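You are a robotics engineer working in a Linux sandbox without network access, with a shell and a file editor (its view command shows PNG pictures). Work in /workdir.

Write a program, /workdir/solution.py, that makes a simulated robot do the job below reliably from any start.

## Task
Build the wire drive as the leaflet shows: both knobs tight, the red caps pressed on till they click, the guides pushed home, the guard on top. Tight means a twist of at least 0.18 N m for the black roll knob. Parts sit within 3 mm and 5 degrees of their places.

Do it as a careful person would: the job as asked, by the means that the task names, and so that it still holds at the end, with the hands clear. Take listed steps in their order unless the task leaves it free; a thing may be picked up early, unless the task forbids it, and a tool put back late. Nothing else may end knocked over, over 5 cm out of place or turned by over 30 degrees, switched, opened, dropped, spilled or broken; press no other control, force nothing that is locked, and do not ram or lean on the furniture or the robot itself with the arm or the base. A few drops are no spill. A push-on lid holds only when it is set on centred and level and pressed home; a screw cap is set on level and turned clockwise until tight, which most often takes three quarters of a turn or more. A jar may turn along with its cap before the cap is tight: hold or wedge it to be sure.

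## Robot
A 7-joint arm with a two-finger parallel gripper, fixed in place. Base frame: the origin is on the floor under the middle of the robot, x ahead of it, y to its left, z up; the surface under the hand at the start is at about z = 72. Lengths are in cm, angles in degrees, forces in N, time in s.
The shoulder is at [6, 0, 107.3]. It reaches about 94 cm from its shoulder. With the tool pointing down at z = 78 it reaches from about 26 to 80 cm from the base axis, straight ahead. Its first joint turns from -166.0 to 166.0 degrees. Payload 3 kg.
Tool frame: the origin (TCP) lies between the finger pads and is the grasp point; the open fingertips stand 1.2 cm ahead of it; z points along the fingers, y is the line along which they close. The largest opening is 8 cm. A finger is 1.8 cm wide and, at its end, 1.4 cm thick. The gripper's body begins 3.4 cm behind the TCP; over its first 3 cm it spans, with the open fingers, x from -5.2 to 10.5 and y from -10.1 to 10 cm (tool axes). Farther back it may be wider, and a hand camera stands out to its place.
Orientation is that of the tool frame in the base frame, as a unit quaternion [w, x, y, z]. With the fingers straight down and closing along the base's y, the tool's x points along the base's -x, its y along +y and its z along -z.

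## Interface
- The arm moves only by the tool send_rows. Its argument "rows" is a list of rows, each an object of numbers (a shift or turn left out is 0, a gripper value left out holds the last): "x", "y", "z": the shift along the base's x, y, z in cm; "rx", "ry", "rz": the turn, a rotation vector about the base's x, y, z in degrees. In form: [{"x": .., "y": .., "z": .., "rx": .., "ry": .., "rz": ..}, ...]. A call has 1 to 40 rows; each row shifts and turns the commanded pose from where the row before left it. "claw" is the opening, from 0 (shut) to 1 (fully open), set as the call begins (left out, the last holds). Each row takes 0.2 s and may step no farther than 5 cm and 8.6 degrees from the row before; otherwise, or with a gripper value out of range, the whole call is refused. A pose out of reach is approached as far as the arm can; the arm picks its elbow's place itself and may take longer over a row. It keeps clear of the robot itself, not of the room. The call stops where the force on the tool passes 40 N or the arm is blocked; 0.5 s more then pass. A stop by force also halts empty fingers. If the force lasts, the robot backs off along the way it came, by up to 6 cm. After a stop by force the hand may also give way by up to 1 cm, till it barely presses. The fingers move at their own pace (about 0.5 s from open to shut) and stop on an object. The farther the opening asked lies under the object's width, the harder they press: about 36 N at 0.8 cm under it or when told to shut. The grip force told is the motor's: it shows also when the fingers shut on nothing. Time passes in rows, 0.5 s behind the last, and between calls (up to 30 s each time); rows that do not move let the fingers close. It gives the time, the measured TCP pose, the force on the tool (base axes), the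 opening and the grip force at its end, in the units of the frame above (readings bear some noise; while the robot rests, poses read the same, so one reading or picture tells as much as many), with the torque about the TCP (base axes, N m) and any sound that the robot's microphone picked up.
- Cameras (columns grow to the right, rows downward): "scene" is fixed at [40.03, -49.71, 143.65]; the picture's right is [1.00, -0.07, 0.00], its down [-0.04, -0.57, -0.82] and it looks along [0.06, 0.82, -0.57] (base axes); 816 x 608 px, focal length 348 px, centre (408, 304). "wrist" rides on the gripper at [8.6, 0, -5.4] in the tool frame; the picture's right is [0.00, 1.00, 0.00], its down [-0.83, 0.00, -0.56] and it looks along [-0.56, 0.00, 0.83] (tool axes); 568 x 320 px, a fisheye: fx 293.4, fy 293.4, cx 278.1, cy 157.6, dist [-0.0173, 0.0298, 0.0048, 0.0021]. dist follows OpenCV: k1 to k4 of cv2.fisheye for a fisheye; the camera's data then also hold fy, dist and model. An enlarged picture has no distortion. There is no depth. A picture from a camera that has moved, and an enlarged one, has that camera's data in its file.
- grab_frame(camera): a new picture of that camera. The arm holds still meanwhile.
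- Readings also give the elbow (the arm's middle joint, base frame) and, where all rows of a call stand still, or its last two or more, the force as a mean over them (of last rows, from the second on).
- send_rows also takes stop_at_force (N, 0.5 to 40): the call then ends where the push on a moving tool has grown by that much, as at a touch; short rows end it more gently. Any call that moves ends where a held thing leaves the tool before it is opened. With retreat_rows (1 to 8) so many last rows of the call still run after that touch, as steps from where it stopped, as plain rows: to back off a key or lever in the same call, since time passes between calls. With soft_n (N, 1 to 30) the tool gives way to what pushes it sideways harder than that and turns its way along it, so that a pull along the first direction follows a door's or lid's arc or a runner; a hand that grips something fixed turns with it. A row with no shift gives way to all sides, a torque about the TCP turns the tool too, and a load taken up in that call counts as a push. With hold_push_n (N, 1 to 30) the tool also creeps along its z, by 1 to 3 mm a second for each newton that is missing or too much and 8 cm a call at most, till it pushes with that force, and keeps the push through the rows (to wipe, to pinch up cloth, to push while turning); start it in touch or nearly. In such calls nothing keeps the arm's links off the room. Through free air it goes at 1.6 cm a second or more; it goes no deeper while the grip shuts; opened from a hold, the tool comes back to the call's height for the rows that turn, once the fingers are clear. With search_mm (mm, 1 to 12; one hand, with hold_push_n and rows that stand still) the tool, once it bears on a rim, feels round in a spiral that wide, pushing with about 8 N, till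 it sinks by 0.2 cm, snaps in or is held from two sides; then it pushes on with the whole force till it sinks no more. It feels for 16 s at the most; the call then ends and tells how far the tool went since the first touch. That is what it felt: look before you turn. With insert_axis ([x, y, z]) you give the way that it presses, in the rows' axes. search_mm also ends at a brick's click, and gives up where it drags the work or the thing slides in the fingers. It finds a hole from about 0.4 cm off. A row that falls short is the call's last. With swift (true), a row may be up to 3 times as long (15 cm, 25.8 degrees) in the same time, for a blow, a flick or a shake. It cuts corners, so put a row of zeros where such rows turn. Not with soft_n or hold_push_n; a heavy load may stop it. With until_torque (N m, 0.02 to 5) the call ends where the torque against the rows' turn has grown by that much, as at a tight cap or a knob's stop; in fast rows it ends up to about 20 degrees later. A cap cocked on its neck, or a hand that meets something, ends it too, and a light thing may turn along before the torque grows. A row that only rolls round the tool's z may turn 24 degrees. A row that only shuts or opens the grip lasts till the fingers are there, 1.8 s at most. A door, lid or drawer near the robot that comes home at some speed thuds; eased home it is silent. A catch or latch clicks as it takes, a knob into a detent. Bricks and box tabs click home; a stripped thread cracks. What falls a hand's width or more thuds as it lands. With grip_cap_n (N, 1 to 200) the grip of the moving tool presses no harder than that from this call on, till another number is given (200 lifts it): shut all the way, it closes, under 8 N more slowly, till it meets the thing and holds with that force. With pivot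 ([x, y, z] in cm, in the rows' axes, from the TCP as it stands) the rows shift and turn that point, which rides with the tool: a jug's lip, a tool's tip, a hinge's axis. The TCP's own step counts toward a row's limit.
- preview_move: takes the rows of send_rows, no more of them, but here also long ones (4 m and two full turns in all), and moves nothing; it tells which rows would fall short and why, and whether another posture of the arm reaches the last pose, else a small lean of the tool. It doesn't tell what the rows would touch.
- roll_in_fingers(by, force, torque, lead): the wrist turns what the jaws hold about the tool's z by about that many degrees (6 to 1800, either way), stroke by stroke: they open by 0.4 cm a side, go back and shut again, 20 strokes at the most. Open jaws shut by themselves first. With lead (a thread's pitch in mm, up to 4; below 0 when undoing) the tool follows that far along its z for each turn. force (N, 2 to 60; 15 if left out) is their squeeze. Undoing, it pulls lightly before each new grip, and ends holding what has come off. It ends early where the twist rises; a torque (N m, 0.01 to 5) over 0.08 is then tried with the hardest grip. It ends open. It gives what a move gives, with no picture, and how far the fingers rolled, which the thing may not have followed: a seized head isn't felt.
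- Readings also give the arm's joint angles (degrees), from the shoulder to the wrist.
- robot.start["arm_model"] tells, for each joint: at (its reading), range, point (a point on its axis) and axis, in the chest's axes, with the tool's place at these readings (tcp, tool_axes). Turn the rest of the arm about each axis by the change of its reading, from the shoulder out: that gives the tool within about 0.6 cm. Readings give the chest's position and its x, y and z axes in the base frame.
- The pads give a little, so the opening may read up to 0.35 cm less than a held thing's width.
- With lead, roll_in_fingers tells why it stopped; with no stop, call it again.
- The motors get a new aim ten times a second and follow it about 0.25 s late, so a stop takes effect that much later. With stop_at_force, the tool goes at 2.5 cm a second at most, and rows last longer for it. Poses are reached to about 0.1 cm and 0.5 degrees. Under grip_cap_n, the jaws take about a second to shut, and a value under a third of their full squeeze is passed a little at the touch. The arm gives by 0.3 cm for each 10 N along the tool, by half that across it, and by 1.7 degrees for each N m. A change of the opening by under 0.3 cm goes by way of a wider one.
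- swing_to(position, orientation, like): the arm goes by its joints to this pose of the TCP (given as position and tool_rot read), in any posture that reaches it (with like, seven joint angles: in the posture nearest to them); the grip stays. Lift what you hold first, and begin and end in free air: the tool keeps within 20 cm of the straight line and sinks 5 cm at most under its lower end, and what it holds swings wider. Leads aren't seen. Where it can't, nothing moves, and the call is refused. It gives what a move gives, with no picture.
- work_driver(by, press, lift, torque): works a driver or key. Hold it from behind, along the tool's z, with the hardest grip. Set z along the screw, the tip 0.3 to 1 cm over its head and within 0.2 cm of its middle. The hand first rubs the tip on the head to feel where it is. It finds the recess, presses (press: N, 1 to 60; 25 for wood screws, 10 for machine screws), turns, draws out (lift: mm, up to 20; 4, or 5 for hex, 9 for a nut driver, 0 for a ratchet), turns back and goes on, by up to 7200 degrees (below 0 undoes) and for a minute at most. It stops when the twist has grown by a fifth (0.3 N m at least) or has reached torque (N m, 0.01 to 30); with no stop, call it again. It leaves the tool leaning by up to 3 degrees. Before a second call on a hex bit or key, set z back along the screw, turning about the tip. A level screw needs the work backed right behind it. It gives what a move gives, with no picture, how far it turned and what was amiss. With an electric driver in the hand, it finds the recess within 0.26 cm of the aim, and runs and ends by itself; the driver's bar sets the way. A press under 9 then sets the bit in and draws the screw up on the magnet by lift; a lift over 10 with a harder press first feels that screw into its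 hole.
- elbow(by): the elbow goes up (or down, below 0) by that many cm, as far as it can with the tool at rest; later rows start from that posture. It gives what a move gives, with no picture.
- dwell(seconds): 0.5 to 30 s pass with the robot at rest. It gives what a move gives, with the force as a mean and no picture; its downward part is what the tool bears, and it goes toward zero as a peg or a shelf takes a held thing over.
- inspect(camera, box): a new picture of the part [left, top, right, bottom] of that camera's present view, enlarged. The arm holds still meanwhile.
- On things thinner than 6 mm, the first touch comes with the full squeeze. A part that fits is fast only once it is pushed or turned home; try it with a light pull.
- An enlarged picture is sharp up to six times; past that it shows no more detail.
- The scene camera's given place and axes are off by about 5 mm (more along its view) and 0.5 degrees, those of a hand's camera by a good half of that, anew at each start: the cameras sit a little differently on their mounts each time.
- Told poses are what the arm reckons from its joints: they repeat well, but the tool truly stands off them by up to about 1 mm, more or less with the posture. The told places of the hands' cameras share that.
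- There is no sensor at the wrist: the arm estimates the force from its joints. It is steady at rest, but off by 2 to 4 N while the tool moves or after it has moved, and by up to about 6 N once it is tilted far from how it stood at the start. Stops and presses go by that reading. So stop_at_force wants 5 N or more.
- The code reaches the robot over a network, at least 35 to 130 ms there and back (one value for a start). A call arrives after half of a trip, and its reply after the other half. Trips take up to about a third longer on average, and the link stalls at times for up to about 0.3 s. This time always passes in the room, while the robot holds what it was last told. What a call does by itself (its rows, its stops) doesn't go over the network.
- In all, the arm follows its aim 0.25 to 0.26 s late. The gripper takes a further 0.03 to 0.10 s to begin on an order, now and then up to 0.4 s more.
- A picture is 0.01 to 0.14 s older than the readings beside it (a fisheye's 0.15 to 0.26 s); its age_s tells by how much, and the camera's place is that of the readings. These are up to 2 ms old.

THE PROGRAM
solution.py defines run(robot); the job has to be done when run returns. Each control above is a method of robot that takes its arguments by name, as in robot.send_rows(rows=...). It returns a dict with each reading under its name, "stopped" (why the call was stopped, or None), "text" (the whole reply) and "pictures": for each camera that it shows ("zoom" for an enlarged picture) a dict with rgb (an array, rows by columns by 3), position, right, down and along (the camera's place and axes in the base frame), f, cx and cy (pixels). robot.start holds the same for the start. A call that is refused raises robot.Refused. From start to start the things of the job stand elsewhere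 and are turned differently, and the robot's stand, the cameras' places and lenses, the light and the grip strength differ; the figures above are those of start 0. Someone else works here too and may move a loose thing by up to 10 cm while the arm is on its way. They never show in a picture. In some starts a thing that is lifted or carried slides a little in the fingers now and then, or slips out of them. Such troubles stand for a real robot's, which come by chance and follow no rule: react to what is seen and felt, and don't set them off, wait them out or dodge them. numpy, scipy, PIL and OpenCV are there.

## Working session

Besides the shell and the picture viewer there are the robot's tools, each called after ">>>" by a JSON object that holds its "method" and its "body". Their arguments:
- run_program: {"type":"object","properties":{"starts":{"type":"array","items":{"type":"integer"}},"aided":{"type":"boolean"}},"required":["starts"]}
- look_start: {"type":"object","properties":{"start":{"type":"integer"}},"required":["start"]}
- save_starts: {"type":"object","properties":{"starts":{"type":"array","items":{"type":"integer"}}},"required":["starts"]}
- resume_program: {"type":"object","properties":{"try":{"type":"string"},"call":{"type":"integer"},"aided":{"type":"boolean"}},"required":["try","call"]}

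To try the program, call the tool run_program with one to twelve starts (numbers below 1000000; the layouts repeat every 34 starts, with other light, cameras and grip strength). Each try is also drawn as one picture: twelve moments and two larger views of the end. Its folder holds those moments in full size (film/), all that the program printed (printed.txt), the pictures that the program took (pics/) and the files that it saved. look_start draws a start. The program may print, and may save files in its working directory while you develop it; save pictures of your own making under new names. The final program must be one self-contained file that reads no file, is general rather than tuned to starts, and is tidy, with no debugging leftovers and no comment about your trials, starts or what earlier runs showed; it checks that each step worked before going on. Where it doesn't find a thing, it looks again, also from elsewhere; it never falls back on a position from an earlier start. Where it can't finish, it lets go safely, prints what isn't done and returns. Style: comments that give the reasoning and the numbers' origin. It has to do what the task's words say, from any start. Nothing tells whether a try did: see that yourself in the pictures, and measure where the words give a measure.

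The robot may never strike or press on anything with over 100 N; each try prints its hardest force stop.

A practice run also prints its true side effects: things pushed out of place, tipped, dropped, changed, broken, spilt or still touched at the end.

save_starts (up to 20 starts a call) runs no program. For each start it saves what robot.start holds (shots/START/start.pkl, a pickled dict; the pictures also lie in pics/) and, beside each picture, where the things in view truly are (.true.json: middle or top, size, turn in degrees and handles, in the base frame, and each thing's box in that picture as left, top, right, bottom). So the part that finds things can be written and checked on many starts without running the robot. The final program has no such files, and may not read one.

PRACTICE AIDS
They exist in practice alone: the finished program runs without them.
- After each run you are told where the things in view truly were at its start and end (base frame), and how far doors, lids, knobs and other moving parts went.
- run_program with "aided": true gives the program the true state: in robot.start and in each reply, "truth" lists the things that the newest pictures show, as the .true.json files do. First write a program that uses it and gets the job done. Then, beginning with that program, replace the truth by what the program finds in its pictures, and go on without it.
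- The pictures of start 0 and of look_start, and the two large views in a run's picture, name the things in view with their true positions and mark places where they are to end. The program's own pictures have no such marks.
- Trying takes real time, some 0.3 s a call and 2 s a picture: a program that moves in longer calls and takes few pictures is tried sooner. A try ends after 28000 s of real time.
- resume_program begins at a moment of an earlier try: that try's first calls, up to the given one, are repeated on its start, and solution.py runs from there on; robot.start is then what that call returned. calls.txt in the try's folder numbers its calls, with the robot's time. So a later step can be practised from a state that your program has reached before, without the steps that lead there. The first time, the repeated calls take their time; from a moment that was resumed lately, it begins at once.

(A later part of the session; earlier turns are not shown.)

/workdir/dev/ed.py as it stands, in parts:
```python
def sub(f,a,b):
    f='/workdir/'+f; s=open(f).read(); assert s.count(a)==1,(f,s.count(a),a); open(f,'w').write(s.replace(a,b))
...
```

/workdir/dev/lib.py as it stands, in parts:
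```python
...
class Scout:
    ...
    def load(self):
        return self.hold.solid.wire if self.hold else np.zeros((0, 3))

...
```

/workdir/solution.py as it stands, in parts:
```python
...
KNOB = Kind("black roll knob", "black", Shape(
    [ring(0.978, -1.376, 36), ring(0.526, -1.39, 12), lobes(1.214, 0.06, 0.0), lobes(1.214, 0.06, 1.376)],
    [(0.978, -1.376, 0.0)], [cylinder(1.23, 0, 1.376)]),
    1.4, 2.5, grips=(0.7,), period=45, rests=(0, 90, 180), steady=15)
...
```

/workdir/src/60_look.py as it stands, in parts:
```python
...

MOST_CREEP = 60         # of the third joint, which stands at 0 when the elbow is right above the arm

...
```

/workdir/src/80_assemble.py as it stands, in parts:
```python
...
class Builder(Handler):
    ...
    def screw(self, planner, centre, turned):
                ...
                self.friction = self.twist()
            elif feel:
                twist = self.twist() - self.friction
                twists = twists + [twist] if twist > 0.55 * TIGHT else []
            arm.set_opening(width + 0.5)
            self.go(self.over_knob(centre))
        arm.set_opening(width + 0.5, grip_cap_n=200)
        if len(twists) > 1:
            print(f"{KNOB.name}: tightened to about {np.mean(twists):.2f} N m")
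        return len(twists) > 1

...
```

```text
truly, at the end (base frame, cm): wire drive housing middle [22.8, 59.8, 78.1], turned 177.0 degrees; blue drive roll middle [19.7, 64.9, 79.2], turned -3.0 degrees; black pressure roll middle [26.3, 60.5, 79.2], turned -152.0 degrees; blue drive roll middle [26.4, 64.6, 79.2], turned -63.0 degrees; black pressure roll middle [19.5, 60.8, 79.2], turned 132.0 degrees; white inlet guide middle [30.3, 62.4, 79.2], turned -77.0 degrees; brass outlet guide middle [15.7, 63.0, 79.2], turned 63.0 degrees; brass guide block middle [23.0, 62.7, 79.1], turned 178.0 degrees; amber guard middle [22.9, 62.7, 84.4], turned -3.0 degrees; black roll knob middle [19.7, 64.9, 81.2], turned 134.0 degrees; red axle cap middle [19.5, 60.8, 80.5], turned 129.0 degrees; black roll knob middle [26.5, 64.6, 81.2], turned -38.0 degrees; red axle cap middle [26.3, 60.5, 80.5], turned 27.0 degrees; roll board middle [0.8, 58.0, 73.3], turned -3.0 degrees; guard board middle [47.3, 62.0, 73.1], turned -1.0 degrees; wire drive leaflet middle [26.5, 95.0, 85.3], turned 9.0 degrees
                                                                                                                                                                                                                                                                                                                                                                                                                                                                                                                                                                                                                                                                                                                                                                                                                                                                                                                                                                                                                                                                                                                                                                                                                                                                                                                                  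                                                                                                                                                                                                                                                                                                                                                                                                                                                                                                                                                                                                                                                                                                                                                                                                                                                                                                                                                                                                                                                                                                                                                                                                                                                 
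END 14 done; []

start 281: the program ran to its end; ended at 1054 s after 764 calls; force stops 0; side effects: none; picture: runs/031_start281/film.png
truly, at the start (base frame, cm): wire drive housing middle [67.0, 32.8, 78.1], turned 37.0 degrees; brass thrust washer middle [40.8, 43.8, 74.2], turned -45.0 degrees; blue drive roll middle [61.1, 66.0, 72.6], turned 83.0 degrees; black pressure roll middle [79.2, 3.2, 73.8], turned -47.0 degrees; brass thrust washer middle [46.7, 37.8, 74.2], turned -45.0 degrees; blue drive roll middle [52.8, 46.8, 73.8], turned -172.0 degrees; black pressure roll middle [67.1, 9.4, 72.6], turned 33.0 degrees; white inlet guide middle [55.4, 57.7, 73.9], turned 44.0 degrees; brass outlet guide middle [80.9, 14.1, 73.9], turned -132.0 degrees; brass guide block middle [49.2, 54.3, 75.1], turned 92.0 degrees; amber guard middle [88.4, 22.1, 75.2], turned -42.0 degrees; black roll knob middle [65.1, 58.6, 73.4], turned 79.0 degrees; red axle cap middle [62.1, 13.7, 72.7], turned 100.0 degrees; black roll knob middle [46.1, 31.2, 73.4], turned 164.0 degrees; red axle cap middle [61.2, 18.2, 72.7], turned 4.0 degrees; roll board middle [50.9, 47.9, 73.3], turned -45.0 degrees
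truly, at the end (base frame, cm): wire drive housing middle [67.0, 32.8, 78.1], turned 35.0 degrees; blue drive roll middle [72.6, 30.8, 79.2], turned -145.0 degrees; black pressure roll middle [70.3, 34.1, 79.2], turned 147.0 degrees; blue drive roll middle [67.1, 26.8, 79.2], turned -145.0 degrees; black pressure roll middle [64.7, 30.1, 79.2], turned 104.0 degrees; white inlet guide middle [62.8, 26.2, 79.2], turned 141.0 degrees; brass outlet guide middle [74.7, 34.7, 79.2], turned -70.0 degrees; brass guide block middle [68.7, 30.5, 79.1], turned 35.0 degrees; amber guard middle [68.7, 30.5, 84.4], turned 35.0 degrees; black roll knob middle [67.1, 26.8, 81.2], turned 158.0 degrees; red axle cap middle [70.3, 34.0, 80.7], turned 114.0 degrees; black roll knob middle [72.7, 30.8, 81.2], turned -172.0 degrees; red axle cap middle [64.8, 30.1, 80.5], turned 39.0 degrees; guard board middle [83.7, 16.9, 73.1], turned -42.0 degrees; wire drive leaflet middle [94.6, 45.8, 85.3], turned -40.0 degrees; roll board middle [50.9, 47.9, 73.3], turned -45.0 degrees
                                                                                                                                                                                                                                                                                                                                                                                                                                                                                                                                                                                                                                                                                                                                                                                                                                                                                                                                                                                                                                                                                                                                                                                                                                                                                                                                                                            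                                                                                                                                                                                                                                                                                                                                                                                                                                                                                                                                                                                                                                                                                                                                                                                                                                                                                                                                                                                                                                                   
END 14 done; [(4, 'the hand did not get there'), (11, 'it has shifted in the fingers'), (11, 'it has tipped in the fingers'), (12, 'it has tipped in the fingers')]

start 294: the program ran to its end; ended at 960 s after 695 calls; force stops 0; side effects: none; picture: runs/031_start294/film.png
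truly, at the start (base frame, cm): wire drive housing middle [69.1, 34.7, 78.1], turned -44.0 degrees; brass thrust washer middle [40.9, 44.7, 74.2], turned -45.0 degrees; blue drive roll middle [67.9, 52.2, 73.3], turned -164.0 degrees; black pressure roll middle [76.7, 12.1, 74.0], turned -19.0 degrees; brass thrust washer middle [46.8, 38.7, 74.2], turned -45.0 degrees; blue drive roll middle [58.7, 62.9, 72.6], turned 83.0 degrees; black pressure roll middle [55.4, 20.7, 72.6], turned 126.0 degrees; white inlet guide middle [55.3, 58.6, 73.9], turned 45.0 degrees; brass outlet guide middle [81.8, 14.9, 73.9], turned -135.0 degrees; brass guide block middle [52.3, 62.1, 75.1], turned -46.0 degrees; amber guard middle [89.6, 22.5, 75.2], turned -45.0 degrees; black roll knob middle [55.2, 35.8, 73.3], turned -133.0 degrees; red axle cap middle [65.8, 20.4, 72.7], turned 51.0 degrees; black roll knob middle [50.2, 31.5, 73.4], turned -56.0 degrees; red axle cap middle [72.9, 22.3, 72.7], turned 114.0 degrees
truly, at the end (base frame, cm): wire drive housing middle [69.1, 34.6, 78.1], turned -45.0 degrees; blue drive roll middle [67.9, 28.7, 79.2], turned 134.0 degrees; black pressure roll middle [66.0, 36.4, 79.2], turned 66.0 degrees; blue drive roll middle [63.2, 33.6, 79.2], turned 134.0 degrees; black pressure roll middle [70.8, 31.6, 79.2], turned 136.0 degrees; white inlet guide middle [61.9, 37.8, 79.2], turned 60.0 degrees; brass outlet guide middle [72.1, 27.4, 79.2], turned -153.0 degrees; brass guide block middle [67.0, 32.6, 79.1], turned -46.0 degrees; amber guard middle [67.0, 32.6, 84.4], turned -45.0 degrees; black roll knob middle [63.2, 33.6, 81.2], turned 129.0 degrees; red axle cap middle [70.8, 31.6, 80.5], turned 61.0 degrees; black roll knob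 middle [67.9, 28.7, 81.2], turned -23.0 degrees; red axle cap middle [66.1, 36.4, 80.5], turned 49.0 degrees; roll board middle [50.8, 48.7, 73.3], turned -45.0 degrees; guard board middle [84.6, 17.6, 73.1], turned -45.0 degrees; wire drive leaflet middle [89.2, 59.0, 85.3], turned -44.0 degrees
                                                                                                                                                                                                                                                                                                                                                                                                                                                                                                                                                                                                                                                                                                                                                                                                                                                                                                                                                                                                                                                                                                                                                                                                                                                                                                                                                                                                                                                                                                                                                                                                                                                                                                                                                                                                                                                                                                                                                                                                                                                                                                                                                                                     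                                                                                                                                                                                                                                                                                                                     
END 14 done; [(1, 'it has tipped in the fingers'), (11, 'it has tipped in the fingers')]

start 295: the program ran to its end; ended at 1011 s after 736 calls; force stops 0; side effects: none; picture: runs/031_start295/film.png
truly, at the start (base frame, cm): wire drive housing middle [25.6, 65.4, 78.1], turned 1.0 degrees; brass thrust washer middle [0.1, 48.1, 74.2], turned 6.0 degrees; blue drive roll middle [13.0, 60.8, 73.3], turned 174.0 degrees; black pressure roll middle [32.1, 44.3, 72.6], turned -65.0 degrees; brass thrust washer middle [8.4, 49.0, 74.2], turned 6.0 degrees; blue drive roll middle [20.2, 46.5, 72.6], turned 66.0 degrees; black pressure roll middle [44.5, 43.8, 72.6], turned 116.0 degrees; white inlet guide middle [-1.6, 68.1, 73.9], turned 96.0 degrees; brass outlet guide middle [46.9, 58.0, 73.9], turned -91.0 degrees; brass guide block middle [13.3, 75.2, 73.9], turned 118.0 degrees; amber guard middle [47.2, 69.0, 75.2], turned -1.0 degrees; black roll knob middle [0.7, 57.3, 74.6], turned 144.0 degrees; red axle cap middle [36.8, 59.3, 72.9], turned 84.0 degrees; black roll knob middle [7.4, 71.5, 74.6], turned -34.0 degrees; red axle cap middle [28.6, 77.5, 72.7], turned 152.0 degrees; guard board middle [47.1, 62.0, 73.1], turned -1.0 degrees
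truly, at the end (base frame, cm): wire drive housing middle [25.6, 65.3, 78.1], turned 1.0 degrees; blue drive roll middle [29.1, 60.4, 79.2], turned -59.0 degrees; black pressure roll middle [29.0, 64.5, 79.2], turned -59.0 degrees; blue drive roll middle [22.3, 60.3, 79.2], turned 120.0 degrees; black pressure roll middle [22.2, 64.4, 79.2], turned 122.0 degrees; white inlet guide middle [18.4, 62.3, 79.2], turned 107.0 degrees; brass outlet guide middle [33.0, 62.6, 79.2], turned -108.0 degrees; brass guide block middle [25.6, 62.4, 79.1], turned -179.0 degrees; amber guard middle [25.6, 62.4, 84.4], turned 1.0 degrees; black roll knob middle [22.3, 60.3, 81.2], turned -172.0 degrees; red axle cap middle [22.2, 64.4, 80.7], turned -36.0 degrees; black roll knob middle [29.1, 60.4, 81.2], turned -26.0 degrees; red axle cap middle [29.0, 64.5, 80.5], turned -33.0 degrees; guard board middle [47.1, 62.0, 73.1], turned -1.0 degrees; roll board middle [3.3, 58.5, 73.3], turned 6.0 degrees; wire drive leaflet middle [24.6, 94.1, 85.3], turned 0.0 degrees
                                                                                                                                                                                                                                                                                                                                                                                                                                                                                                                                                                                                                                                                                                                                                                                                                                                                                                                                                                                                                                                                                                                                                                                                                                                                                                                                                                                  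                                                                                                                                                                                                                                                                                                                                                                                                                                                                                                                                                                                                                                                                                                                                                                                                                                                                                                                                                                                                                                                                                                                                                              
END 14 done; [(4, 'it has tipped in the fingers')]

start 304: the program ran to its end; ended at 853 s after 643 calls; force stops 0; side effects: none; picture: runs/031_start304/film.png
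truly, at the start (base frame, cm): wire drive housing middle [61.6, 36.5, 78.1], turned -45.0 degrees; brass thrust washer middle [36.5, 48.3, 74.2], turned -53.0 degrees; blue drive roll middle [48.6, 54.5, 73.8], turned 37.0 degrees; black pressure roll middle [56.8, 19.7, 72.6], turned 102.0 degrees; brass thrust washer middle [41.6, 41.6, 74.2], turned -53.0 degrees; blue drive roll middle [35.3, 33.5, 72.6], turned 34.0 degrees; black pressure roll middle [78.2, 13.6, 73.8], turned -67.0 degrees; white inlet guide middle [52.6, 60.2, 73.9], turned 37.0 degrees; brass outlet guide middle [73.1, 19.1, 73.9], turned -140.0 degrees; brass guide block middle [68.9, 45.6, 73.9], turned 144.0 degrees; amber guard middle [81.6, 26.0, 75.2], turned -50.0 degrees; black roll knob middle [54.4, 25.5, 73.4], turned -135.0 degrees; red axle cap middle [40.7, 27.6, 72.7], turned 167.0 degrees; black roll knob middle [43.5, 64.6, 73.3], turned 39.0 degrees; red axle cap middle [69.4, -0.8, 72.7], turned 119.0 degrees; roll board middle [47.0, 51.0, 73.3], turned -53.0 degrees
truly, at the end (base frame, cm): wire drive housing middle [61.6, 36.3, 78.1], turned -44.0 degrees; blue drive roll middle [55.7, 35.2, 79.2], turned 75.0 degrees; black pressure roll middle [58.6, 38.1, 79.2], turned 92.0 degrees; blue drive roll middle [60.6, 30.4, 79.2], turned 75.0 degrees; black pressure roll middle [63.5, 33.3, 79.2], turned -6.0 degrees; white inlet guide middle [54.4, 39.4, 79.2], turned 61.0 degrees; brass outlet guide middle [64.8, 29.2, 79.2], turned 95.0 degrees; brass guide block middle [59.6, 34.3, 79.1], turned 136.0 degrees; amber guard middle [59.6, 34.3, 84.4], turned -44.0 degrees; black roll knob middle [55.7, 35.2, 81.2], turned -82.0 degrees; red axle cap middle [63.4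, 33.3, 80.7], turned -97.0 degrees; black roll knob middle [60.6, 30.4, 81.2], turned 23.0 degrees; red axle cap middle [58.6, 38.1, 80.5], turned 115.0 degrees; roll board middle [47.0, 51.0, 73.3], turned -53.0 degrees; guard board middle [76.3, 21.5, 73.1], turned -50.0 degrees; wire drive leaflet middle [79.8, 57.9, 85.3], turned -39.0 degrees
                                                                                                                                                                                                                                                                                                                                                                                                                                                                                                                                                                                                                                                                                                                                                                                                                                                                                                                                                                                                                                                                                                                                                                                                                                                                                                                                                                                                                                                                                                                                                                                                                                                                                                                                                                                                                                                                                                                                                                                                                                                                                                                                 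                                                                                                                                                                                                                                                                                                                                                                                                               
END 14 done; [(1, 'it has tipped in the fingers')]

start 303: the program ran to its end; ended at 849 s after 640 calls; force stops 0; side effects: none; picture: runs/031_start303/film.png
truly, at the start (base frame, cm): wire drive housing middle [40.7, 56.2, 78.1], turned -45.0 degrees; brass thrust washer middle [12.6, 65.9, 74.2], turned -45.0 degrees; blue drive roll middle [33.4, 66.2, 73.2], turned 137.0 degrees; black pressure roll middle [29.6, 47.4, 72.6], turned -134.0 degrees; brass thrust washer middle [18.5, 60.0, 74.2], turned -45.0 degrees; blue drive roll middle [26.1, 70.6, 73.8], turned -15.0 degrees; black pressure roll middle [39.0, 31.3, 72.6], turned -135.0 degrees; white inlet guide middle [27.0, 79.8, 73.9], turned 45.0 degrees; brass outlet guide middle [51.6, 35.5, 73.9], turned -135.0 degrees; brass guide block middle [10.2, 61.0, 73.9], turned 136.0 degrees; amber guard middle [59.4, 43.1, 75.2], turned -45.0 degrees; black roll knob middle [14.7, 54.4, 73.4], turned 17.0 degrees; red axle cap middle [52.7, 52.4, 72.7], turned 61.0 degrees; black roll knob middle [25.5, 51.9, 73.4], turned 1.0 degrees; red axle cap middle [53.2, 28.2, 73.9], turned 0.0 degrees; guard board middle [54.4, 38.2, 73.1], turned -45.0 degrees
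truly, at the end (base frame, cm): wire drive housing middle [40.6, 56.2, 78.1], turned -46.0 degrees; blue drive roll middle [39.5, 50.3, 79.2], turned -166.0 degrees; black pressure roll middle [37.6, 58.0, 79.2], turned -144.0 degrees; blue drive roll middle [34.7, 55.1, 79.2], turned -46.0 degrees; black pressure roll middle [42.4, 53.1, 79.2], turned -176.0 degrees; white inlet guide middle [33.5, 59.4, 79.2], turned 49.0 degrees; brass outlet guide middle [43.6, 48.9, 79.2], turned -164.0 degrees; brass guide block middle [38.5, 54.2, 79.1], turned 134.0 degrees; amber guard middle [38.6, 54.2, 84.4], turned -46.0 degrees; black roll knob middle [34.7, 55.2, 81.2], turned 22.0 degrees; red axle cap middle [42.4, 53.1, 80.5], turned 122.0 degrees; black roll knob middle [39.5, 50.3, 81.2], turned 132.0 degrees; red axle cap middle [37.6, 58.0, 80.7], turned 30.0 degrees; roll board middle [22.6, 70.0, 73.3], turned -45.0 degrees; guard board middle [54.4, 38.2, 73.1], turned -45.0 degrees; wire drive leaflet middle [65.6, 71.6, 85.3], turned -46.0 degrees
                                                                                                                                                                                                                                                                                                                                                                                                                                                                                                                                                                                                                                                                                                                                                                                                                                                                                                                                                                                                                                                                                                                                                                                                                                                                                                                                                                          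                                                                                                                                                                                                                                                                                                                                                                                                                                                                                                                                                                                                                                                                                                                                                                                                                                                                                                                                                                                                                                                                                                                                                                             
END 14 done; [(7, 'it is no longer there')]

start 284: the program ran to its end; ended at 947 s after 772 calls; force stops 0; side effects: none; picture: runs/031_start284/film.png
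truly, at the start (base frame, cm): wire drive housing middle [24.0, 53.5, 78.1], turned 0.0 degrees; brass thrust washer middle [-2.5, 39.3, 74.2], turned -2.0 degrees; blue drive roll middle [16.1, 33.8, 72.6], turned -150.0 degrees; black pressure roll middle [50.7, 35.4, 72.6], turned -127.0 degrees; brass thrust washer middle [5.9, 39.0, 74.2], turned -2.0 degrees; blue drive roll middle [1.8, 51.6, 73.8], turned -103.0 degrees; black pressure roll middle [25.4, 40.5, 72.6], turned -47.0 degrees; white inlet guide middle [-1.4, 59.3, 73.9], turned 88.0 degrees; brass outlet guide middle [46.9, 47.5, 73.9], turned -92.0 degrees; brass guide block middle [13.4, 52.7, 72.5], turned 63.0 degrees; amber guard middle [47.5, 58.4, 75.2], turned -2.0 degrees; black roll knob middle [-0.7, 67.0, 73.4], turned -98.0 degrees; red axle cap middle [27.4, 65.9, 72.7], turned -83.0 degrees; black roll knob middle [2.6, 33.7, 73.4], turned -122.0 degrees; red axle cap middle [35.6, 57.2, 72.7], turned -158.0 degrees; roll board middle [2.0, 49.1, 73.3], turned -2.0 degrees
truly, at the end (base frame, cm): wire drive housing middle [24.0, 53.4, 78.1], turned -1.0 degrees; blue drive roll middle [27.3, 48.4, 79.2], turned -62.0 degrees; black pressure roll middle [27.4, 52.4, 79.2], turned -99.0 degrees; blue drive roll middle [20.5, 48.5, 79.2], turned -122.0 degrees; black pressure roll middle [20.6, 52.6, 79.2], turned -53.0 degrees; white inlet guide middle [16.6, 50.6, 79.2], turned 104.0 degrees; brass outlet guide middle [31.3, 50.3, 79.2], turned -107.0 degrees; brass guide block middle [23.9, 50.5, 79.1], turned -1.0 degrees; amber guard middle [23.9, 50.5, 84.4], turned -1.0 degrees; black roll knob middle [20.5, 48.5, 81.2], turned -88.0 degrees; red axle cap middle [27.4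, 52.4, 80.5], turned -19.0 degrees; black roll knob middle [27.3, 48.3, 81.2], turned -119.0 degrees; red axle cap middle [20.6, 52.6, 80.5], turned -163.0 degrees; roll board middle [2.0, 49.1, 73.3], turned -2.0 degrees; guard board middle [47.2, 51.4, 73.1], turned -2.0 degrees; wire drive leaflet middle [31.3, 82.9, 85.3], turned 6.0 degrees
                                                                                                                                                                                                                                                                                                                                                                                                                                                                                                                                                                                                                                                                                                                                                                                                                                                                                                                                                                                                                                                                                                                                                                                                                                                                                                                                                                                                                                                                                                                                                                                                                                                                                                                                                                                                                                                                                                                                                                                                                                                                                                                                   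                                                                                                                                                                                                                                                                                                                                                                                   
END 14 done; [(0, 'it does not go in'), (3, 'it has tipped in the fingers')]

start 290: the program ran to its end; ended at 933 s after 690 calls; force stops 0; side effects: none; picture: runs/031_start290/film.png
truly, at the start (base frame, cm): wire drive housing middle [53.5, 29.9, 78.1], turned -40.0 degrees; brass thrust washer middle [26.7, 37.6, 74.2], turned -45.0 degrees; blue drive roll middle [33.1, 49.5, 73.8], turned 71.0 degrees; black pressure roll middle [42.5, 18.0, 72.6], turned 41.0 degrees; brass thrust washer middle [32.7, 31.7, 74.2], turned -45.0 degrees; blue drive roll middle [29.7, 24.9, 72.6], turned -63.0 degrees; black pressure roll middle [64.5, 0.9, 73.8], turned 110.0 degrees; white inlet guide middle [41.2, 51.6, 73.9], turned 45.0 degrees; brass outlet guide middle [66.6, 12.0, 73.9], turned -144.0 degrees; brass guide block middle [45.0, 60.1, 73.9], turned 131.0 degrees; amber guard middle [75.5, 18.2, 75.2], turned -54.0 degrees; black roll knob middle [53.9, 52.0, 73.8], turned 146.0 degrees; red axle cap middle [51.7, 7.7, 72.7], turned 137.0 degrees; black roll knob middle [39.1, 22.7, 73.4], turned -92.0 degrees; red axle cap middle [68.2, 4.6, 73.9], turned -19.0 degrees; guard board middle [69.9, 14.2, 73.1], turned -54.0 degrees
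truly, at the end (base frame, cm): wire drive housing middle [53.3, 29.7, 78.1], turned -42.0 degrees; blue drive roll middle [47.4, 28.3, 79.2], turned 138.0 degrees; black pressure roll middle [55.2, 26.8, 79.2], turned 44.0 degrees; blue drive roll middle [52.5, 23.8, 79.2], turned 18.0 degrees; black pressure roll middle [50.2, 31.3, 79.2], turned 68.0 degrees; white inlet guide middle [45.9, 32.5, 79.2], turned 63.0 degrees; brass outlet guide middle [56.8, 22.7, 79.2], turned -148.0 degrees; brass guide block middle [51.3, 27.6, 79.1], turned 138.0 degrees; amber guard middle [51.3, 27.6, 84.4], turned -42.0 degrees; black roll knob middle [52.5, 23.8, 81.2], turned 180.0 degrees; red axle cap middle [55.2, 26.8, 80.7], turned -95.0 degrees; black roll knob middle [47.4, 28.3, 81.2], turned -44.0 degrees; red axle cap middle [50.1, 31.4, 80.5], turned 32.0 degrees; roll board middle [36.8, 41.7, 73.3], turned -45.0 degrees; guard board middle [69.9, 14.2, 73.1], turned -54.0 degrees; wire drive leaflet middle [73.0, 49.8, 85.3], turned -42.0 degrees
                                                                                                                                                                                                                                                                                                                                                                                                                                                                                                                                                                                                                                                                                                                                                                                                                                                                                                                                                                                                                                                                                                                                                                                                                                                                                                                                                                               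                                                                                                                                                                                                                                                                                                                                                                                                                                                                                                                                                                                                                                                                                                                                                                                                                                                                                                                                                                                                                                                                                                                                                                                                    
END 14 done; []
```

```bash
cd /workdir; grep -h "SWING" runs/031_*/printed.txt | cut -c1-330; grep -c SWING runs/031_*/printed.txt; python3 - <<'E'
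import numpy as np,glob
np.set_printoptions(suppress=True,precision=0,linewidth=170)
for f in sorted(glob.glob('runs/031_*/joints.npy')):
    J=np.load(f); b=np.degrees(np.arctan2(J[:,9],J[:,8]-6))
    print(f[9:17],'j3',J[:,3].min(),J[:,3].max(),'j1-b',(J[:,1]-b).min().round(),(J[:,1]-b).max().round(),'j5',J[:,5].min(),J[:,5].max(),'elbow z',J[:,13].min(), 'p90|j3|',np.percentile(abs(J[:,3]),90).round())
E
grep -h "did not get there" -B3 runs/031_start281/printed.txt | cut -c1-300
```

```text
[ 108.7]   SWING (28.2, -12.8, 41.5, 124.1, 9.4, 66.0, -7.0) -> (69.0, -9.6, 3.2, 124.4, 0.7, 65.2, -0.3) [ 21.16  47.64 110.51] None finger_force: 0.1 joint angles: [69.0, -9.6, 3.2, 124.4, 0.7, 65.2, -0.3] elbow: [6.6, 2.81, 139.81] chest position: [-0.0, -0.0, 107.3] chest axes: [[1.0, 0.0, 0.0], [0.0, 1.0, 0.0], [0.0, 0.0, 1
[ 543.1]   SWING (107.7, -12.2, -37.3, 124.4, -8.0, 65.6, 6.5) -> (66.8, -9.6, 1.3, 124.5, 0.3, 65.0, -0.4) [ 24.59  46.43 110.47] None inger_force: 0.0 joint angles: [66.8, -9.6, 1.3, 124.5, 0.3, 65.0, -0.4] elbow: [6.99, 2.68, 139.79] chest position: [-0.0, -0.0, 107.3] chest axes: [[1.0, 0.0, 0.0], [0.0, 1.0, 0.0], [0.0, 0.0,
[  79.5]   SWING (19.6, -16.0, 51.4, 124.1, 13.5, 66.6, -10.5) -> (72.6, -9.5, 2.1, 124.3, 0.4, 65.3, -0.4) [ 19.08  48.26 110.54] None 6 finger_force: 0.0 joint angles: [72.6, -9.5, 2.1, 124.3, 0.4, 65.3, -0.4] elbow: [6.6, 2.9, 139.79] chest position: [0.0, 0.0, 107.31] chest axes: [[1.0, 0.0, 0.0], [0.0, 1.0, 0.0], [0.0, 0.0,
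[ 541.6]   SWING (112.8, -12.1, -37.1, 124.3, -8.0, 65.5, 6.2) -> (71.9, -9.6, 1.3, 124.4, 0.3, 65.2, -0.3) [ 20.37  47.89 110.55] None nger_force: 0.1 joint angles: [71.9, -9.6, 1.3, 124.4, 0.3, 65.2, -0.3] elbow: [6.69, 2.8, 139.81] chest position: [-0.01, -0.0, 107.29] chest axes: [[1.0, 0.0, 0.0], [0.0, 1.0, 0.0], [0.0, 0.0,
[ 692.3]   SWING (108.3, -12.6, -39.5, 124.3, -8.5, 65.7, 6.7) -> (64.6, -9.6, 1.6, 124.4, 0.5, 65.3, -0.3) [ 26.06  45.76 110.49] None nger_force: 0.0 joint angles: [64.6, -9.6, 1.6, 124.4, 0.5, 65.3, -0.3] elbow: [7.0, 2.69, 139.78] chest position: [-0.01, -0.0, 107.29] chest axes: [[1.0, 0.0, 0.0], [0.0, 1.0, 0.0], [0.0, 0.0,
[  80.0]   SWING (-3.2, -11.6, 32.6, 124.3, 6.6, 65.5, -5.0) -> (30.2, -9.6, 0.9, 124.4, 0.4, 65.2, -0.2) [ 48.71  25.91 110.5 ] None 4 finger_force: 0.1 joint angles: [30.2, -9.6, 0.9, 124.4, 0.4, 65.2, -0.2] elbow: [8.4, 1.5, 139.8] chest position: [-0.0, 0.0, 107.29] chest axes: [[1.0, 0.0, 0.0], [0.0, 1.0, 0.0], [0.0, 0.0, 1
[ 487.4]   SWING (2.5, -14.7, 47.5, 124.2, 11.9, 66.2, -9.2) -> (51.6, -9.7, 1.8, 124.5, 0.2, 65.0, -0.1) [ 35.76  40.19 110.53] None finger_force: 0.0 joint angles: [51.6, -9.7, 1.8, 124.5, 0.2, 65.0, -0.1] elbow: [7.49, 2.41, 139.8] chest position: [-0.0, 0.0, 107.29] chest axes: [[1.0, 0.0, 0.0], [0.0, 1.0, 0.0], [0.0, 0.0, 1
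[ 639.1]   SWING (62.0, -11.6, -32.8, 124.4, -6.7, 65.5, 5.5) -> (26.2, -9.6, 1.0, 124.4, 0.4, 65.1, -0.5) [ 50.47  22.88 110.56] None inger_force: 0.1 joint angles: [26.2, -9.6, 1.0, 124.4, 0.4, 65.1, -0.5] elbow: [8.49, 1.38, 139.81] chest position: [-0.0, 0.0, 107.29] chest axes: [[1.0, 0.0, 0.0], [0.0, 1.0, 0.0], [0.0, 0.0, 
[ 196.1]   SWING (6.8, -12.5, 39.2, 124.2, 8.6, 65.6, -6.6) -> (47.3, -9.7, 1.1, 124.6, 0.1, 64.9, -0.1) [ 39.17  37.41 110.52] None ger_force: 0.1 joint angles: [47.3, -9.7, 1.1, 124.6, 0.1, 64.9, -0.1] elbow: [7.79, 2.19, 139.79] chest position: [0.01, -0.02, 107.29] chest axes: [[1.0, 0.0, 0.0], [0.0, 1.0, 0.0], [0.0, 0.0, 1.
[ 262.3]   SWING (19.7, -10.7, 27.0, 124.3, 5.3, 65.3, -4.2) -> (46.1, -9.6, 2.0, 124.4, 0.4, 65.1, -0.5) [ 39.37  37.28 110.54] None inger_force: 0.0 joint angles: [46.1, -9.6, 2.0, 124.4, 0.4, 65.1, -0.5] elbow: [7.8, 2.3, 139.79] chest position: [0.01, -0.02, 107.29] chest axes: [[1.0, 0.0, 0.0], [0.0, 1.0, 0.0], [0.0, 0.0, 1
[ 303.0]   SWING (36.0, -11.5, 31.6, 124.7, 6.8, 65.2, -5.1) -> (67.2, -9.6, 2.0, 124.5, 0.5, 65.0, -0.4) [ 23.6   46.82 110.47] None finger_force: 42.2 joint angles: [67.2, -9.6, 2.0, 124.5, 0.5, 65.0, -0.4] elbow: [6.8, 2.71, 139.79] chest position: [0.01, 0.0, 107.3] chest axes: [[1.0, 0.0, 0.0], [0.0, 1.0, 0.0], [0.0, 0.0, 1
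[ 506.7]   SWING (116.2, -12.6, -38.8, 124.5, -9.0, 65.4, 6.9) -> (72.9, -9.6, 1.9, 124.4, 0.1, 65.1, -0.1) [ 19.09  48.27 110.52] None 4 finger_force: 0.0 joint angles: [72.9, -9.6, 1.9, 124.4, 0.1, 65.1, -0.1] elbow: [6.59, 2.8, 139.8] chest position: [0.01, 0.0, 107.3] chest axes: [[1.0, 0.0, 0.0], [0.0, 1.0, 0.0], [0.0, 0.0,
[ 752.9]   SWING (9.3, -16.0, 52.0, 123.9, 13.5, 66.8, -10.3) -> (62.8, -9.6, 2.4, 124.4, 0.2, 65.0, -0.3) [ 26.97  45.44 110.49] None finger_force: 0.0 joint angles: [62.8, -9.6, 2.4, 124.4, 0.2, 65.0, -0.3] elbow: [6.99, 2.71, 139.78] chest position: [0.01, 0.0, 107.3] chest axes: [[1.0, 0.0, 0.0], [0.0, 1.0, 0.0], [0.0, 0.0, 
[ 819.5]   SWING (42.8, -10.3, 21.4, 124.5, 4.3, 65.1, -3.5) -> (62.9, -9.6, 2.2, 124.5, 0.6, 65.0, -0.8) [ 26.95  45.42 110.48] None 8 finger_force: 0.0 joint angles: [62.9, -9.6, 2.2, 124.5, 0.6, 65.0, -0.8] elbow: [7.0, 2.71, 139.8] chest position: [0.01, 0.0, 107.3] chest axes: [[1.0, 0.0, 0.0], [0.0, 1.0, 0.0], [0.0, 0.0, 1
[ 448.6]   SWING (7.4, -9.7, 4.6, 124.4, 1.1, 65.2, -1.0) -> (7.4, -9.7, 4.6, 124.4, 1.1, 65.3, -1.0) [ 54.82  10.6  110.54] None inger_force: 0.0 joint angles: [7.4, -9.7, 4.6, 124.4, 1.1, 65.3, -1.0] elbow: [8.7, 0.99, 139.8] chest position: [-0.02, -0.01, 107.29] chest axes: [[1.0, 0.0, 0.0], [0.0, 1.0, 0.0], [0.0, 0.0, 1.0]]
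[ 111.9]   SWING (60.3, -10.6, -24.8, 124.4, -4.9, 65.3, 3.8) -> (33.0, -9.6, 1.0, 124.4, 0.1, 65.1, 0.1) [ 47.46  27.96 110.48] None force: 0.1 joint angles: [33.0, -9.6, 1.0, 124.4, 0.1, 65.1, 0.1] elbow: [8.3, 1.68, 139.81] chest position: [0.02, -0.01, 107.3] chest axes: [[1.0, 0.0, -0.0001], [0.0, 1.0, 0.0], [0.0001, 0.0, 1
runs/031_start276/printed.txt:2
runs/031_start278/printed.txt:1
runs/031_start281/printed.txt:0
runs/031_start284/printed.txt:2
runs/031_start290/printed.txt:3
runs/031_start294/printed.txt:2
runs/031_start295/printed.txt:4
runs/031_start303/printed.txt:0
runs/031_start304/printed.txt:1
runs/031_start339/printed.txt:1
start276 j3 -37.3 41.5 j1-b -44.0 40.0 j5 -39.5 48.2 elbow z 116.29 p90|j3| 34.0
start278 j3 -27.5 54.3 j1-b -57.0 24.0 j5 -51.9 29.3 elbow z 105.81 p90|j3| 27.0
start281 j3 -25.2 34.4 j1-b -33.0 23.0 j5 -58.0 62.9 elbow z 102.6 p90|j3| 26.0
start284 j3 -41.7 28.9 j1-b -29.0 43.0 j5 -57.9 92.7 elbow z 118.98 p90|j3| 30.0
start290 j3 -32.8 49.1 j1-b -55.0 35.0 j5 -47.0 91.1 elbow z 117.2 p90|j3| 28.0
start294 j3 -29.9 39.2 j1-b -42.0 25.0 j5 -30.8 28.3 elbow z 104.49 p90|j3| 28.0
start295 j3 -38.8 54.6 j1-b -62.0 41.0 j5 -63.9 81.5 elbow z 105.9 p90|j3| 34.0
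start303 j3 -34.3 37.4 j1-b -36.0 34.0 j5 -55.1 39.7 elbow z 105.9 p90|j3| 27.0
start304 j3 -24.5 38.9 j1-b -37.0 23.0 j5 -36.8 51.1 elbow z 107.51 p90|j3| 29.0
start339 j3 -32.3 48.0 j1-b -54.0 37.0 j5 -37.9 108.9 elbow z 116.59 p90|j3| 27.0
[ 200.6]   hold #35 a=0.63 open 3.87 [-1.22  -0.004  1.102] axis [ 0.759 -0.011 -0.651] spin -65.5
[ 200.6]   grip 36.8
[ 205.0]    send_rows n=29 {} -> [58.44 61.81 83.48] err [11.597 18.265  2.876] F [ 0.2  3.7 -0.5] M [-0.21, 0.12, 0.24] op 3.87 | ['out of reach, approached as far as the arm can: row 6 (row 6: the arm is stretched; short by 0.7 cm and 8.0 de']
[ 205.0] SETBACK the hand did not get there
blue drive roll: the hand did not get there; trying again
--


                                                                                                                                                                                                                                                                                                            
END 14 done; [(4, 'the hand did not get there'), (11, 'it has shifted in the fingers'), (11, 'it has tipped in the fingers'), (12, 'it has tipped in the fingers')]
```

```bash
cd /workdir && cat > /tmp/e.py <<'E'
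from ed import *
sub('src/60_look.py','MOST_CREEP = 60         # of the third joint, which stands at 0 when the elbow is right above the arm',
 'MOST_CREEP = 30         # of the third joint, which stands at 0 while the elbow is up, as Kinematics takes it to be')
sub('src/80_assemble.py','''print(f"{KNOB.name}: tightened to about {np.mean(twists):.2f} N m")''','''print(f"{KNOB.name}: turned till the pads slipped; the wrist read about {np.mean(twists):.2f} N m")''')
E
PYTHONPATH=$PYTHONPATH:/workdir/dev python3 /tmp/e.py; dev/build.sh; cp -r src /tmp/src_final; wc -l solution.py; awk 'length>120' solution.py; grep -n -i "trial\|layout\|debug\|todo\|truth\|aided\|open(\|pickle\|np\.load\|imread\|imwrite\|earlier\|\bruns\? [0-9]\|start [0-9]" solution.py; echo ---; grep -n "print(" solution.py; echo ---; grep -n "^import\|^from" solution.py; python3 -m pyflakes solution.py 2>&1 | head; python3 -c "import solution; print('ok', len(solution.SEATS), [s.kind.name for s in solution.SEATS])"; rm -rf __pycache__
```

```text
2326 solution.py
1210:        # The camera's told place strays by 1 mm from the told tool, to which it is in truth fixed.
---
2149:            print(f"{KNOB.name}: turned till the pads slipped; the wrist read about {np.mean(twists):.2f} N m")
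2298:                print(f"{seat.kind.name}: {reason}; trying again")
2315:            print(f"could not get clear: {reason}")
2326:    print("Not fitted: " + ", ".join(left) if left else "The wire drive is built.")
---
3:from contextlib import suppress
4:from copy import copy
5:from dataclasses import dataclass
6:from functools import cached_property
7:from itertools import compress
9:import cv2
10:import numpy as np
11:from scipy.spatial import ConvexHull, cKDTree
12:from scipy.spatial.transform import Rotation
python3.13: No module named pyflakes
ok 14 ['brass guide block', 'brass thrust washer', 'brass thrust washer', 'blue drive roll', 'blue drive roll', 'black roll knob', 'black roll knob', 'black pressure roll', 'black pressure roll', 'red axle cap', 'red axle cap', 'white inlet guide', 'brass outlet guide', 'amber guard']
```

```bash
cd /workdir && cat src/30_models.py
```

```text
# ---------------------------------------------------------------------------
# The things. Their sizes were measured in close-up pictures, the order of work is the leaflet's.
# ---------------------------------------------------------------------------

TABLE = 72.0
BOARD_TOP = TABLE + 1.2
PLATE_TOP = TABLE + 6.2
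ALONG_X = Pose(R=turn(EY * 90))     # lays a shape's z along x
SHAFTS = [(-3.4, -2.03), (3.4, -2.03)]
AXLES = [(-3.4, 2.03), (3.4, 2.03)]
PINS = [(-7.2, -4.2), (7.2, 4.2)]
WIRE_HEIGHT = 1.0
BOSS_FACE = 7.4


def housing_shape():
    """Its origin is the middle of the plate's top; x runs from IN to OUT, y towards the motor."""
    plate = (-8.5, 8.5), (-5.5, 5.5)
    arrow = [(-1.79, -4.92), (1.82, -4.92), (1.82, -5.28), (2.7, -4.8), (1.82, -4.32), (1.82, -4.68), (-1.79, -4.68)]
    edges = [rectangle(*plate, 0, 24), rectangle(*plate, -1, 8), rectangle((-0.835, 0.835), (-0.535, 0.535), 0, 8),
             polygon(arrow, 0, 5)]
    motor = cylinder(2.0, 5.0, 11.8).placed(Pose([0, 0, -3.4], turn(EX * -90)))
    solids = [box(*plate, (-1, 0)), box((-7, 7), (-5, 5), (-6, -1), 2), box((-8.5, 8.5), (-6, 6), (-6.2, -5.8)), motor]
    walls = []
    for x, y in SHAFTS:
        hexagonal = hexagon(1.2, 1.335, 3, x, y)
        edges += [hexagonal, ring(0.183, 2.59, 12, x, y)]
        solids += [cylinder(0.62, 0, 1.335, x, y)]
        walls += [(0.3, 1.7, 2.45, x, y)]
    for x, y in AXLES:
        edges += [ring(1.0, 0.39, 24, x, y), ring(0.293, 2.47, 12, x, y)]
        solids += [cylinder(1.0, 0, 0.39, x, y)]
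        walls += [(0.49, 0.39, 1.7, x, y), (0.4, 1.7, 2.35, x, y)]
    for side in (-1, 1):
        boss = (side * 6.01, side * 7.39), (-1.185, 1.185), (0, 2.16)
        edges += [cuboid(*boss, 5)] + [moved_edges(ALONG_X, ring(0.464, x, 12, -WIRE_HEIGHT)) for x in boss[0]]
        solids += [box(*boss)]
    for x, y in grid((-7.2, 7.2), (-4.2, 4.2)):
        edges += [ring(0.6, 5.0, 20, x, y)]
        walls += [(0.6, 0, 5.0, x, y)]
    for x, y in PINS:
        edges += [ring(0.175, 6.0, 10, x, y)]
        walls += [(0.35, 5.0, 5.6, x, y)]
        solids += [cylinder(0.2, 5.6, 6.0, x, y)]
    return Shape(edges, walls, solids)


def board_shape(fittings):
    """Its origin is the middle of its top; y runs away from the robot."""
    spans = (-8.5, 8.5), (-13.5, 13.5)
    return Shape([rectangle(*spans, 0, 30)], solids=[box(*spans, (-1.2, 0))] + fittings)


def peg(x, y, collar, radius, height):
    return cylinder(1.2, 0, collar, x, y) + cylinder(radius, collar, height, x, y)


def rails(x, y):
    return box((x - 0.8, x + 0.8), (y - 1.1, y + 1.1), (0, 0.3))


def leaflet_shape():
    """Its origin is the middle of its foot. The sheet leans back from there, on a prop."""
    ruled = [((-20.1, y), (20.1, y)) for y in (0.9, 9.9, 18.9)] + [((x, 0.9), (x, 27.9)) for x in (-20.1, -10.05, 20.1)]
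    ruled += [((x, 9.9), (x, 27.9)) for x in (0, 10.05)] + [((5, 0.9), (5, 9.9))]
    edges = [rectangle((-21, 21), (0, 30.6), 0, 24)] + [line([*a, 0], [*b, 0], 12) for a, b in ruled]
    tent = convex(np.vstack([grid((-21, 21), (0.2, 19.3), [0]), grid((-21, 21), [15.7], [LEAFLET_HEIGHT])]), 2)
    return Shape([moved_edges(SHEET, np.vstack(edges))], solids=[tent])


def bin_shape():
    """The laundry bin: its origin is the middle of its floor. The pictures show the side towards the boards."""
    edges = [line([-12.2, -13, z], [-12.2, 13, z], 30) for z in (0, 6)]
    edges += [line([-10, y, z], [0, y, z], 15) for y in (-15.4, 15.4) for z in (0, 6)]
    laundry = box((-8, 8), (-11, 11), (6, 8), 2)
    return Shape(edges, solids=[box((-12.2, 12.2), (-15.4, 15.4), (0, 6), 2), laundry])


LEAFLET_HEIGHT = 26.5
SHEET = Pose([0, 0, 0.2], turn(EX * 59.4))
LEAFLET = leaflet_shape()
BIN = bin_shape()
HOUSING = housing_shape()
ROLL_BOARD = board_shape(
    [peg(x, -10, 0.75, 0.6, 1.4) + peg(x, -3.5, 0.6, 0.5, 1.4) + cylinder(0.3, 0, 0.8, x, 3.5) for x in (-4.2, 4.2)]
    + [box((2.7, 5.7), (8.8, 11.2), (0, 1.0)), rails(-5.1, 10.1)])
GUARD_BOARD = board_shape(
    [peg(x, -10, 0.5, 0.4, 1.1) for x in (-4.5, 4.5)] + [rails(1.1, -4)]
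    + [box((x - 0.4, x + 0.4), (3, 11), (0, 0.75)) for x in (-5, 5)])


@dataclass(eq=False)
class Kind:
    """A sort of part. Its origin is its middle, and it goes into its seat along its -z."""
    name: str
    colour: str
    shape: Shape
    half_height: float
    width: float            # across the jaws
    grips: tuple = (0.0,)   # where along its z the pads may take it, the best first
    period: float = 0       # degrees about z after which it is the same; 0 if round
    reversible: bool = False        # whether both ends are alike
    rests: tuple = (0,)     # tilts from upright at which it can be put down, the most useful first
    steady: float = 20      # degrees off level from which it settles when let go: half its tipping angle
    patch: np.ndarray = None        # outline of its coloured part, if that isn't all of it

    @cached_property
    def reach(self):
        return np.linalg.norm(self.shape.solid.wire, axis=1).max()

    @cached_property
    def narrowest(self):
        """The least opening with which the jaws can stand on it, upright or lying."""
        return min(self.width, 2 * self.half_height) if 90 in self.rests else self.width

    @cached_property
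    def outline(self):
        return self.shape.solid.wire if self.patch is None else self.patch


def guide_shape():
    tip = convex(np.vstack([ring(0.45, -1.5, 16)[:, :3], ring(0.2, -2.135, 16)[:, :3]]))
    return Shape([ring(0.746, 2.135, 28), ring(0.746, 0.16, 28), ring(0.2, -2.135, 12)],
                 [(0.746, 0.16, 2.135), (0.45, -1.5, 0.16)], [tip])


BLOCK_SPANS = (-0.775, 0.775), (-0.48, 0.48), (-1.88, 1.88)     # to the middle of its rounded edges
GUARD_SPANS = (-8.2, 8.2), (-5.2, 5.2)

BLOCK = Kind("brass guide block", "brass", Shape(
    [cuboid(*BLOCK_SPANS, 9)] + [moved_edges(ALONG_X, ring(0.12, x, 8)) for x in BLOCK_SPANS[0]],
    solids=[box(*BLOCK_SPANS)]), 1.9, 1.0, grips=(1.0,), period=180, reversible=True, rests=(0, 90), steady=7)
WASHER = Kind("brass thrust washer", "brass", Shape(
    [ring(r, z, n) for r, n in ((1.385, 36), (0.828, 24)) for z in (-0.2, 0.2)], [(1.385, -0.2, 0.2)]),
    0.2, 2.8, reversible=True)
DRIVE_ROLL = Kind("blue drive roll", "blue", Shape(
    [e for z in (-1, 1) for e in (ring(2.0, 0.533 * z, 48), ring(1.5, 0.6 * z, 24), hexagon(1.235, 0.6 * z, 5))],
    [(2.0, -0.533, 0.533)]),
    0.6, 4.0, period=60, reversible=True, patch=ring(1.5, 0.6, 24)[:, :3])
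KNOB = Kind("black roll knob", "black", Shape(
    [ring(0.978, -1.376, 36), ring(0.526, -1.39, 12), lobes(1.214, 0.06, 0.0), lobes(1.214, 0.06, 1.376)],
    [(0.978, -1.376, 0.0)], [cylinder(1.23, 0, 1.376)]),
    1.4, 2.5, grips=(0.7,), period=45, rests=(0, 90, 180), steady=15)
PRESSURE_ROLL = Kind("black pressure roll", "black", Shape(
    [e for z in (-1, 1) for e in (ring(1.997, 0.57 * z, 48), ring(0.62, 0.6 * z, 20))], [(1.997, -0.57, 0.57)]),
    0.6, 4.0, reversible=True)
CAP = Kind("red axle cap", "red", Shape(
    [ring(0.884, -0.638, 36), ring(0.523, -0.638, 16), ring(0.91, 0.288, 12), ring(0.91, 0.546, 24),
     ring(0.751, 0.688, 36)],
    [(0.9, -0.638, 0.546)], [cylinder(0.751, 0.546, 0.688)]), 0.69, 1.8, rests=(0, 90, 180))
INLET_GUIDE, OUTLET_GUIDE = (Kind(name, colour, guide_shape(), 2.14, 1.5, grips=(1.75, 2.35), rests=(90,), steady=12)
                             for name, colour in (("white inlet guide", "white"), ("brass outlet guide", "brass")))
GUARD = Kind("amber guard", "amber", Shape(
    [rectangle(*GUARD_SPANS, -0.8, 24), ring(0.98, 1.22, 24), ring(0.98, -0.8, 24)]
    + [ring(0.39, -0.8, 12, *pin) for pin in PINS],
    [(0.98, -0.8, 1.2)], [box(*GUARD_SPANS, (-1.2, -0.8))]), 1.2, 2.0, grips=(0.4,), period=180)
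GUIDES = INLET_GUIDE, OUTLET_GUIDE
LOOSE_KINDS = [BLOCK, WASHER, DRIVE_ROLL, KNOB, PRESSURE_ROLL, CAP, INLET_GUIDE, OUTLET_GUIDE]


@dataclass(eq=False)
class Seat:
    """Where a part belongs in the housing's frame. It goes in from `run` out along its z, meets
    the close fit at `rim`, and may be let go at `drop`: to slide home by its weight, or to be pushed."""
    kind: Kind
    pose: Pose
    run: float
    rim: float
    drop: float = 0.0

    @property
    def solid(self):
        return self.kind.shape.solid.placed(self.pose)


SEATS = (
    [Seat(BLOCK, Pose([0, 0, 0.9]), 1.0, 1.0)]
    + [Seat(WASHER, Pose([x, y, 0.2]), 2.6, 1.35, 0.6) for x, y in SHAFTS]
    + [Seat(DRIVE_ROLL, Pose([x, y, WIRE_HEIGHT]), 2.2, 0.95, 0.5) for x, y in SHAFTS]
    + [Seat(KNOB, Pose([x, y, 3.0]), 1.0, 1.0) for x, y in SHAFTS]
    + [Seat(PRESSURE_ROLL, Pose([x, y, WIRE_HEIGHT]), 2.1, 2.1, 0.9) for x, y in AXLES]
    + [Seat(CAP, Pose([x, y, 2.3]), 0.9, 0.9) for x, y in AXLES]
    + [Seat(kind, Pose([side * (BOSS_FACE - 0.16), 0, WIRE_HEIGHT], turn(EY * side * 90)), 2.3, 1.7, 1.26)
       for kind, side in ((INLET_GUIDE, -1), (OUTLET_GUIDE, 1))]
    + [Seat(GUARD, Pose([0, 0, 6.2]), 1.0, 1.0)])


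# The hand, in the tool frame.

def pad_edges(opening):
    """The dark pads' borders that the wrist camera sees."""
    edges = []
    for side in (-1, 1):
        def at(x, y, z):
            return [x, side * (opening / 2 + y), z]
        edges += [line(at(0.87, 0.932, -0.5), at(0.87, 0.932, 0.85), 14),
                  line(at(-0.83, 0.812, -0.56), at(0.82, 0.812, -0.56), 14),
                  line(at(-0.86, 0.12, -0.56), at(-0.86, 0.7, -0.56), 8),
                  line(at(0.87, 0.12, 0.95), at(0.87, 0.8, 0.95), 8)]
    return Shape(edges)


# Their outlines were felt by touching a pin.
FINGER = (box((-0.9, 0.9), (0, 1.4), (-0.6, 1.2))
          + convex(np.vstack([grid((-0.9, 0.9), (0.8, 1.45), [-0.5]), grid((-1.0, 1.0), (1.1, 2.35), [-2.1]),
                              grid((-1.1, 1.1), (1.3, 2.9), [-3.4])])))
CAMERA_OUTLINE = (7.6, -5.3), (9.7, -4.85), (10.6, -5.2), (11.1, -6.9), (10.6, -8.2), (7.6, -8.2)      # x, z
PALM = (convex(np.vstack([grid((-1.75, 1.75), (-9.6, 9.6), [-3.4]), grid((-2.05, 2.05), (-10.2, 10.2), [-4.6]),
                          grid((-2.5, 2.5), (-10.2, 10.2), [-6.4]), grid((-3.1, 3.1), (-10.2, 10.2), [-10.6])]), 0.6)
        + box((-5.2, -2.9), (-1.6, 1.6), (-7.8, -4.3), 1.0)
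        + convex(np.vstack([grid([x], (-1.5, 1.5), [z]) for x, z in CAMERA_OUTLINE]), 1.0)
        + box((3.0, 9.5), (-1.5, 1.5), (-12, -7.5), 2.0)        # its stalk
        + cylinder(5.5, -24, -10.6))


FINGER_SKIN, PALM_SKIN = FINGER.skin(0.5), PALM.skin(1.0)


def jaws(opening):
    return [level([0, side * opening / 2, 0], 90 - side * 90) for side in (-1, 1)]


def fingers(opening):
    return union(FINGER.placed(jaw) for jaw in jaws(opening))


def finger_skin(opening):
    return np.vstack([jaw(FINGER_SKIN) for jaw in jaws(opening)])
```

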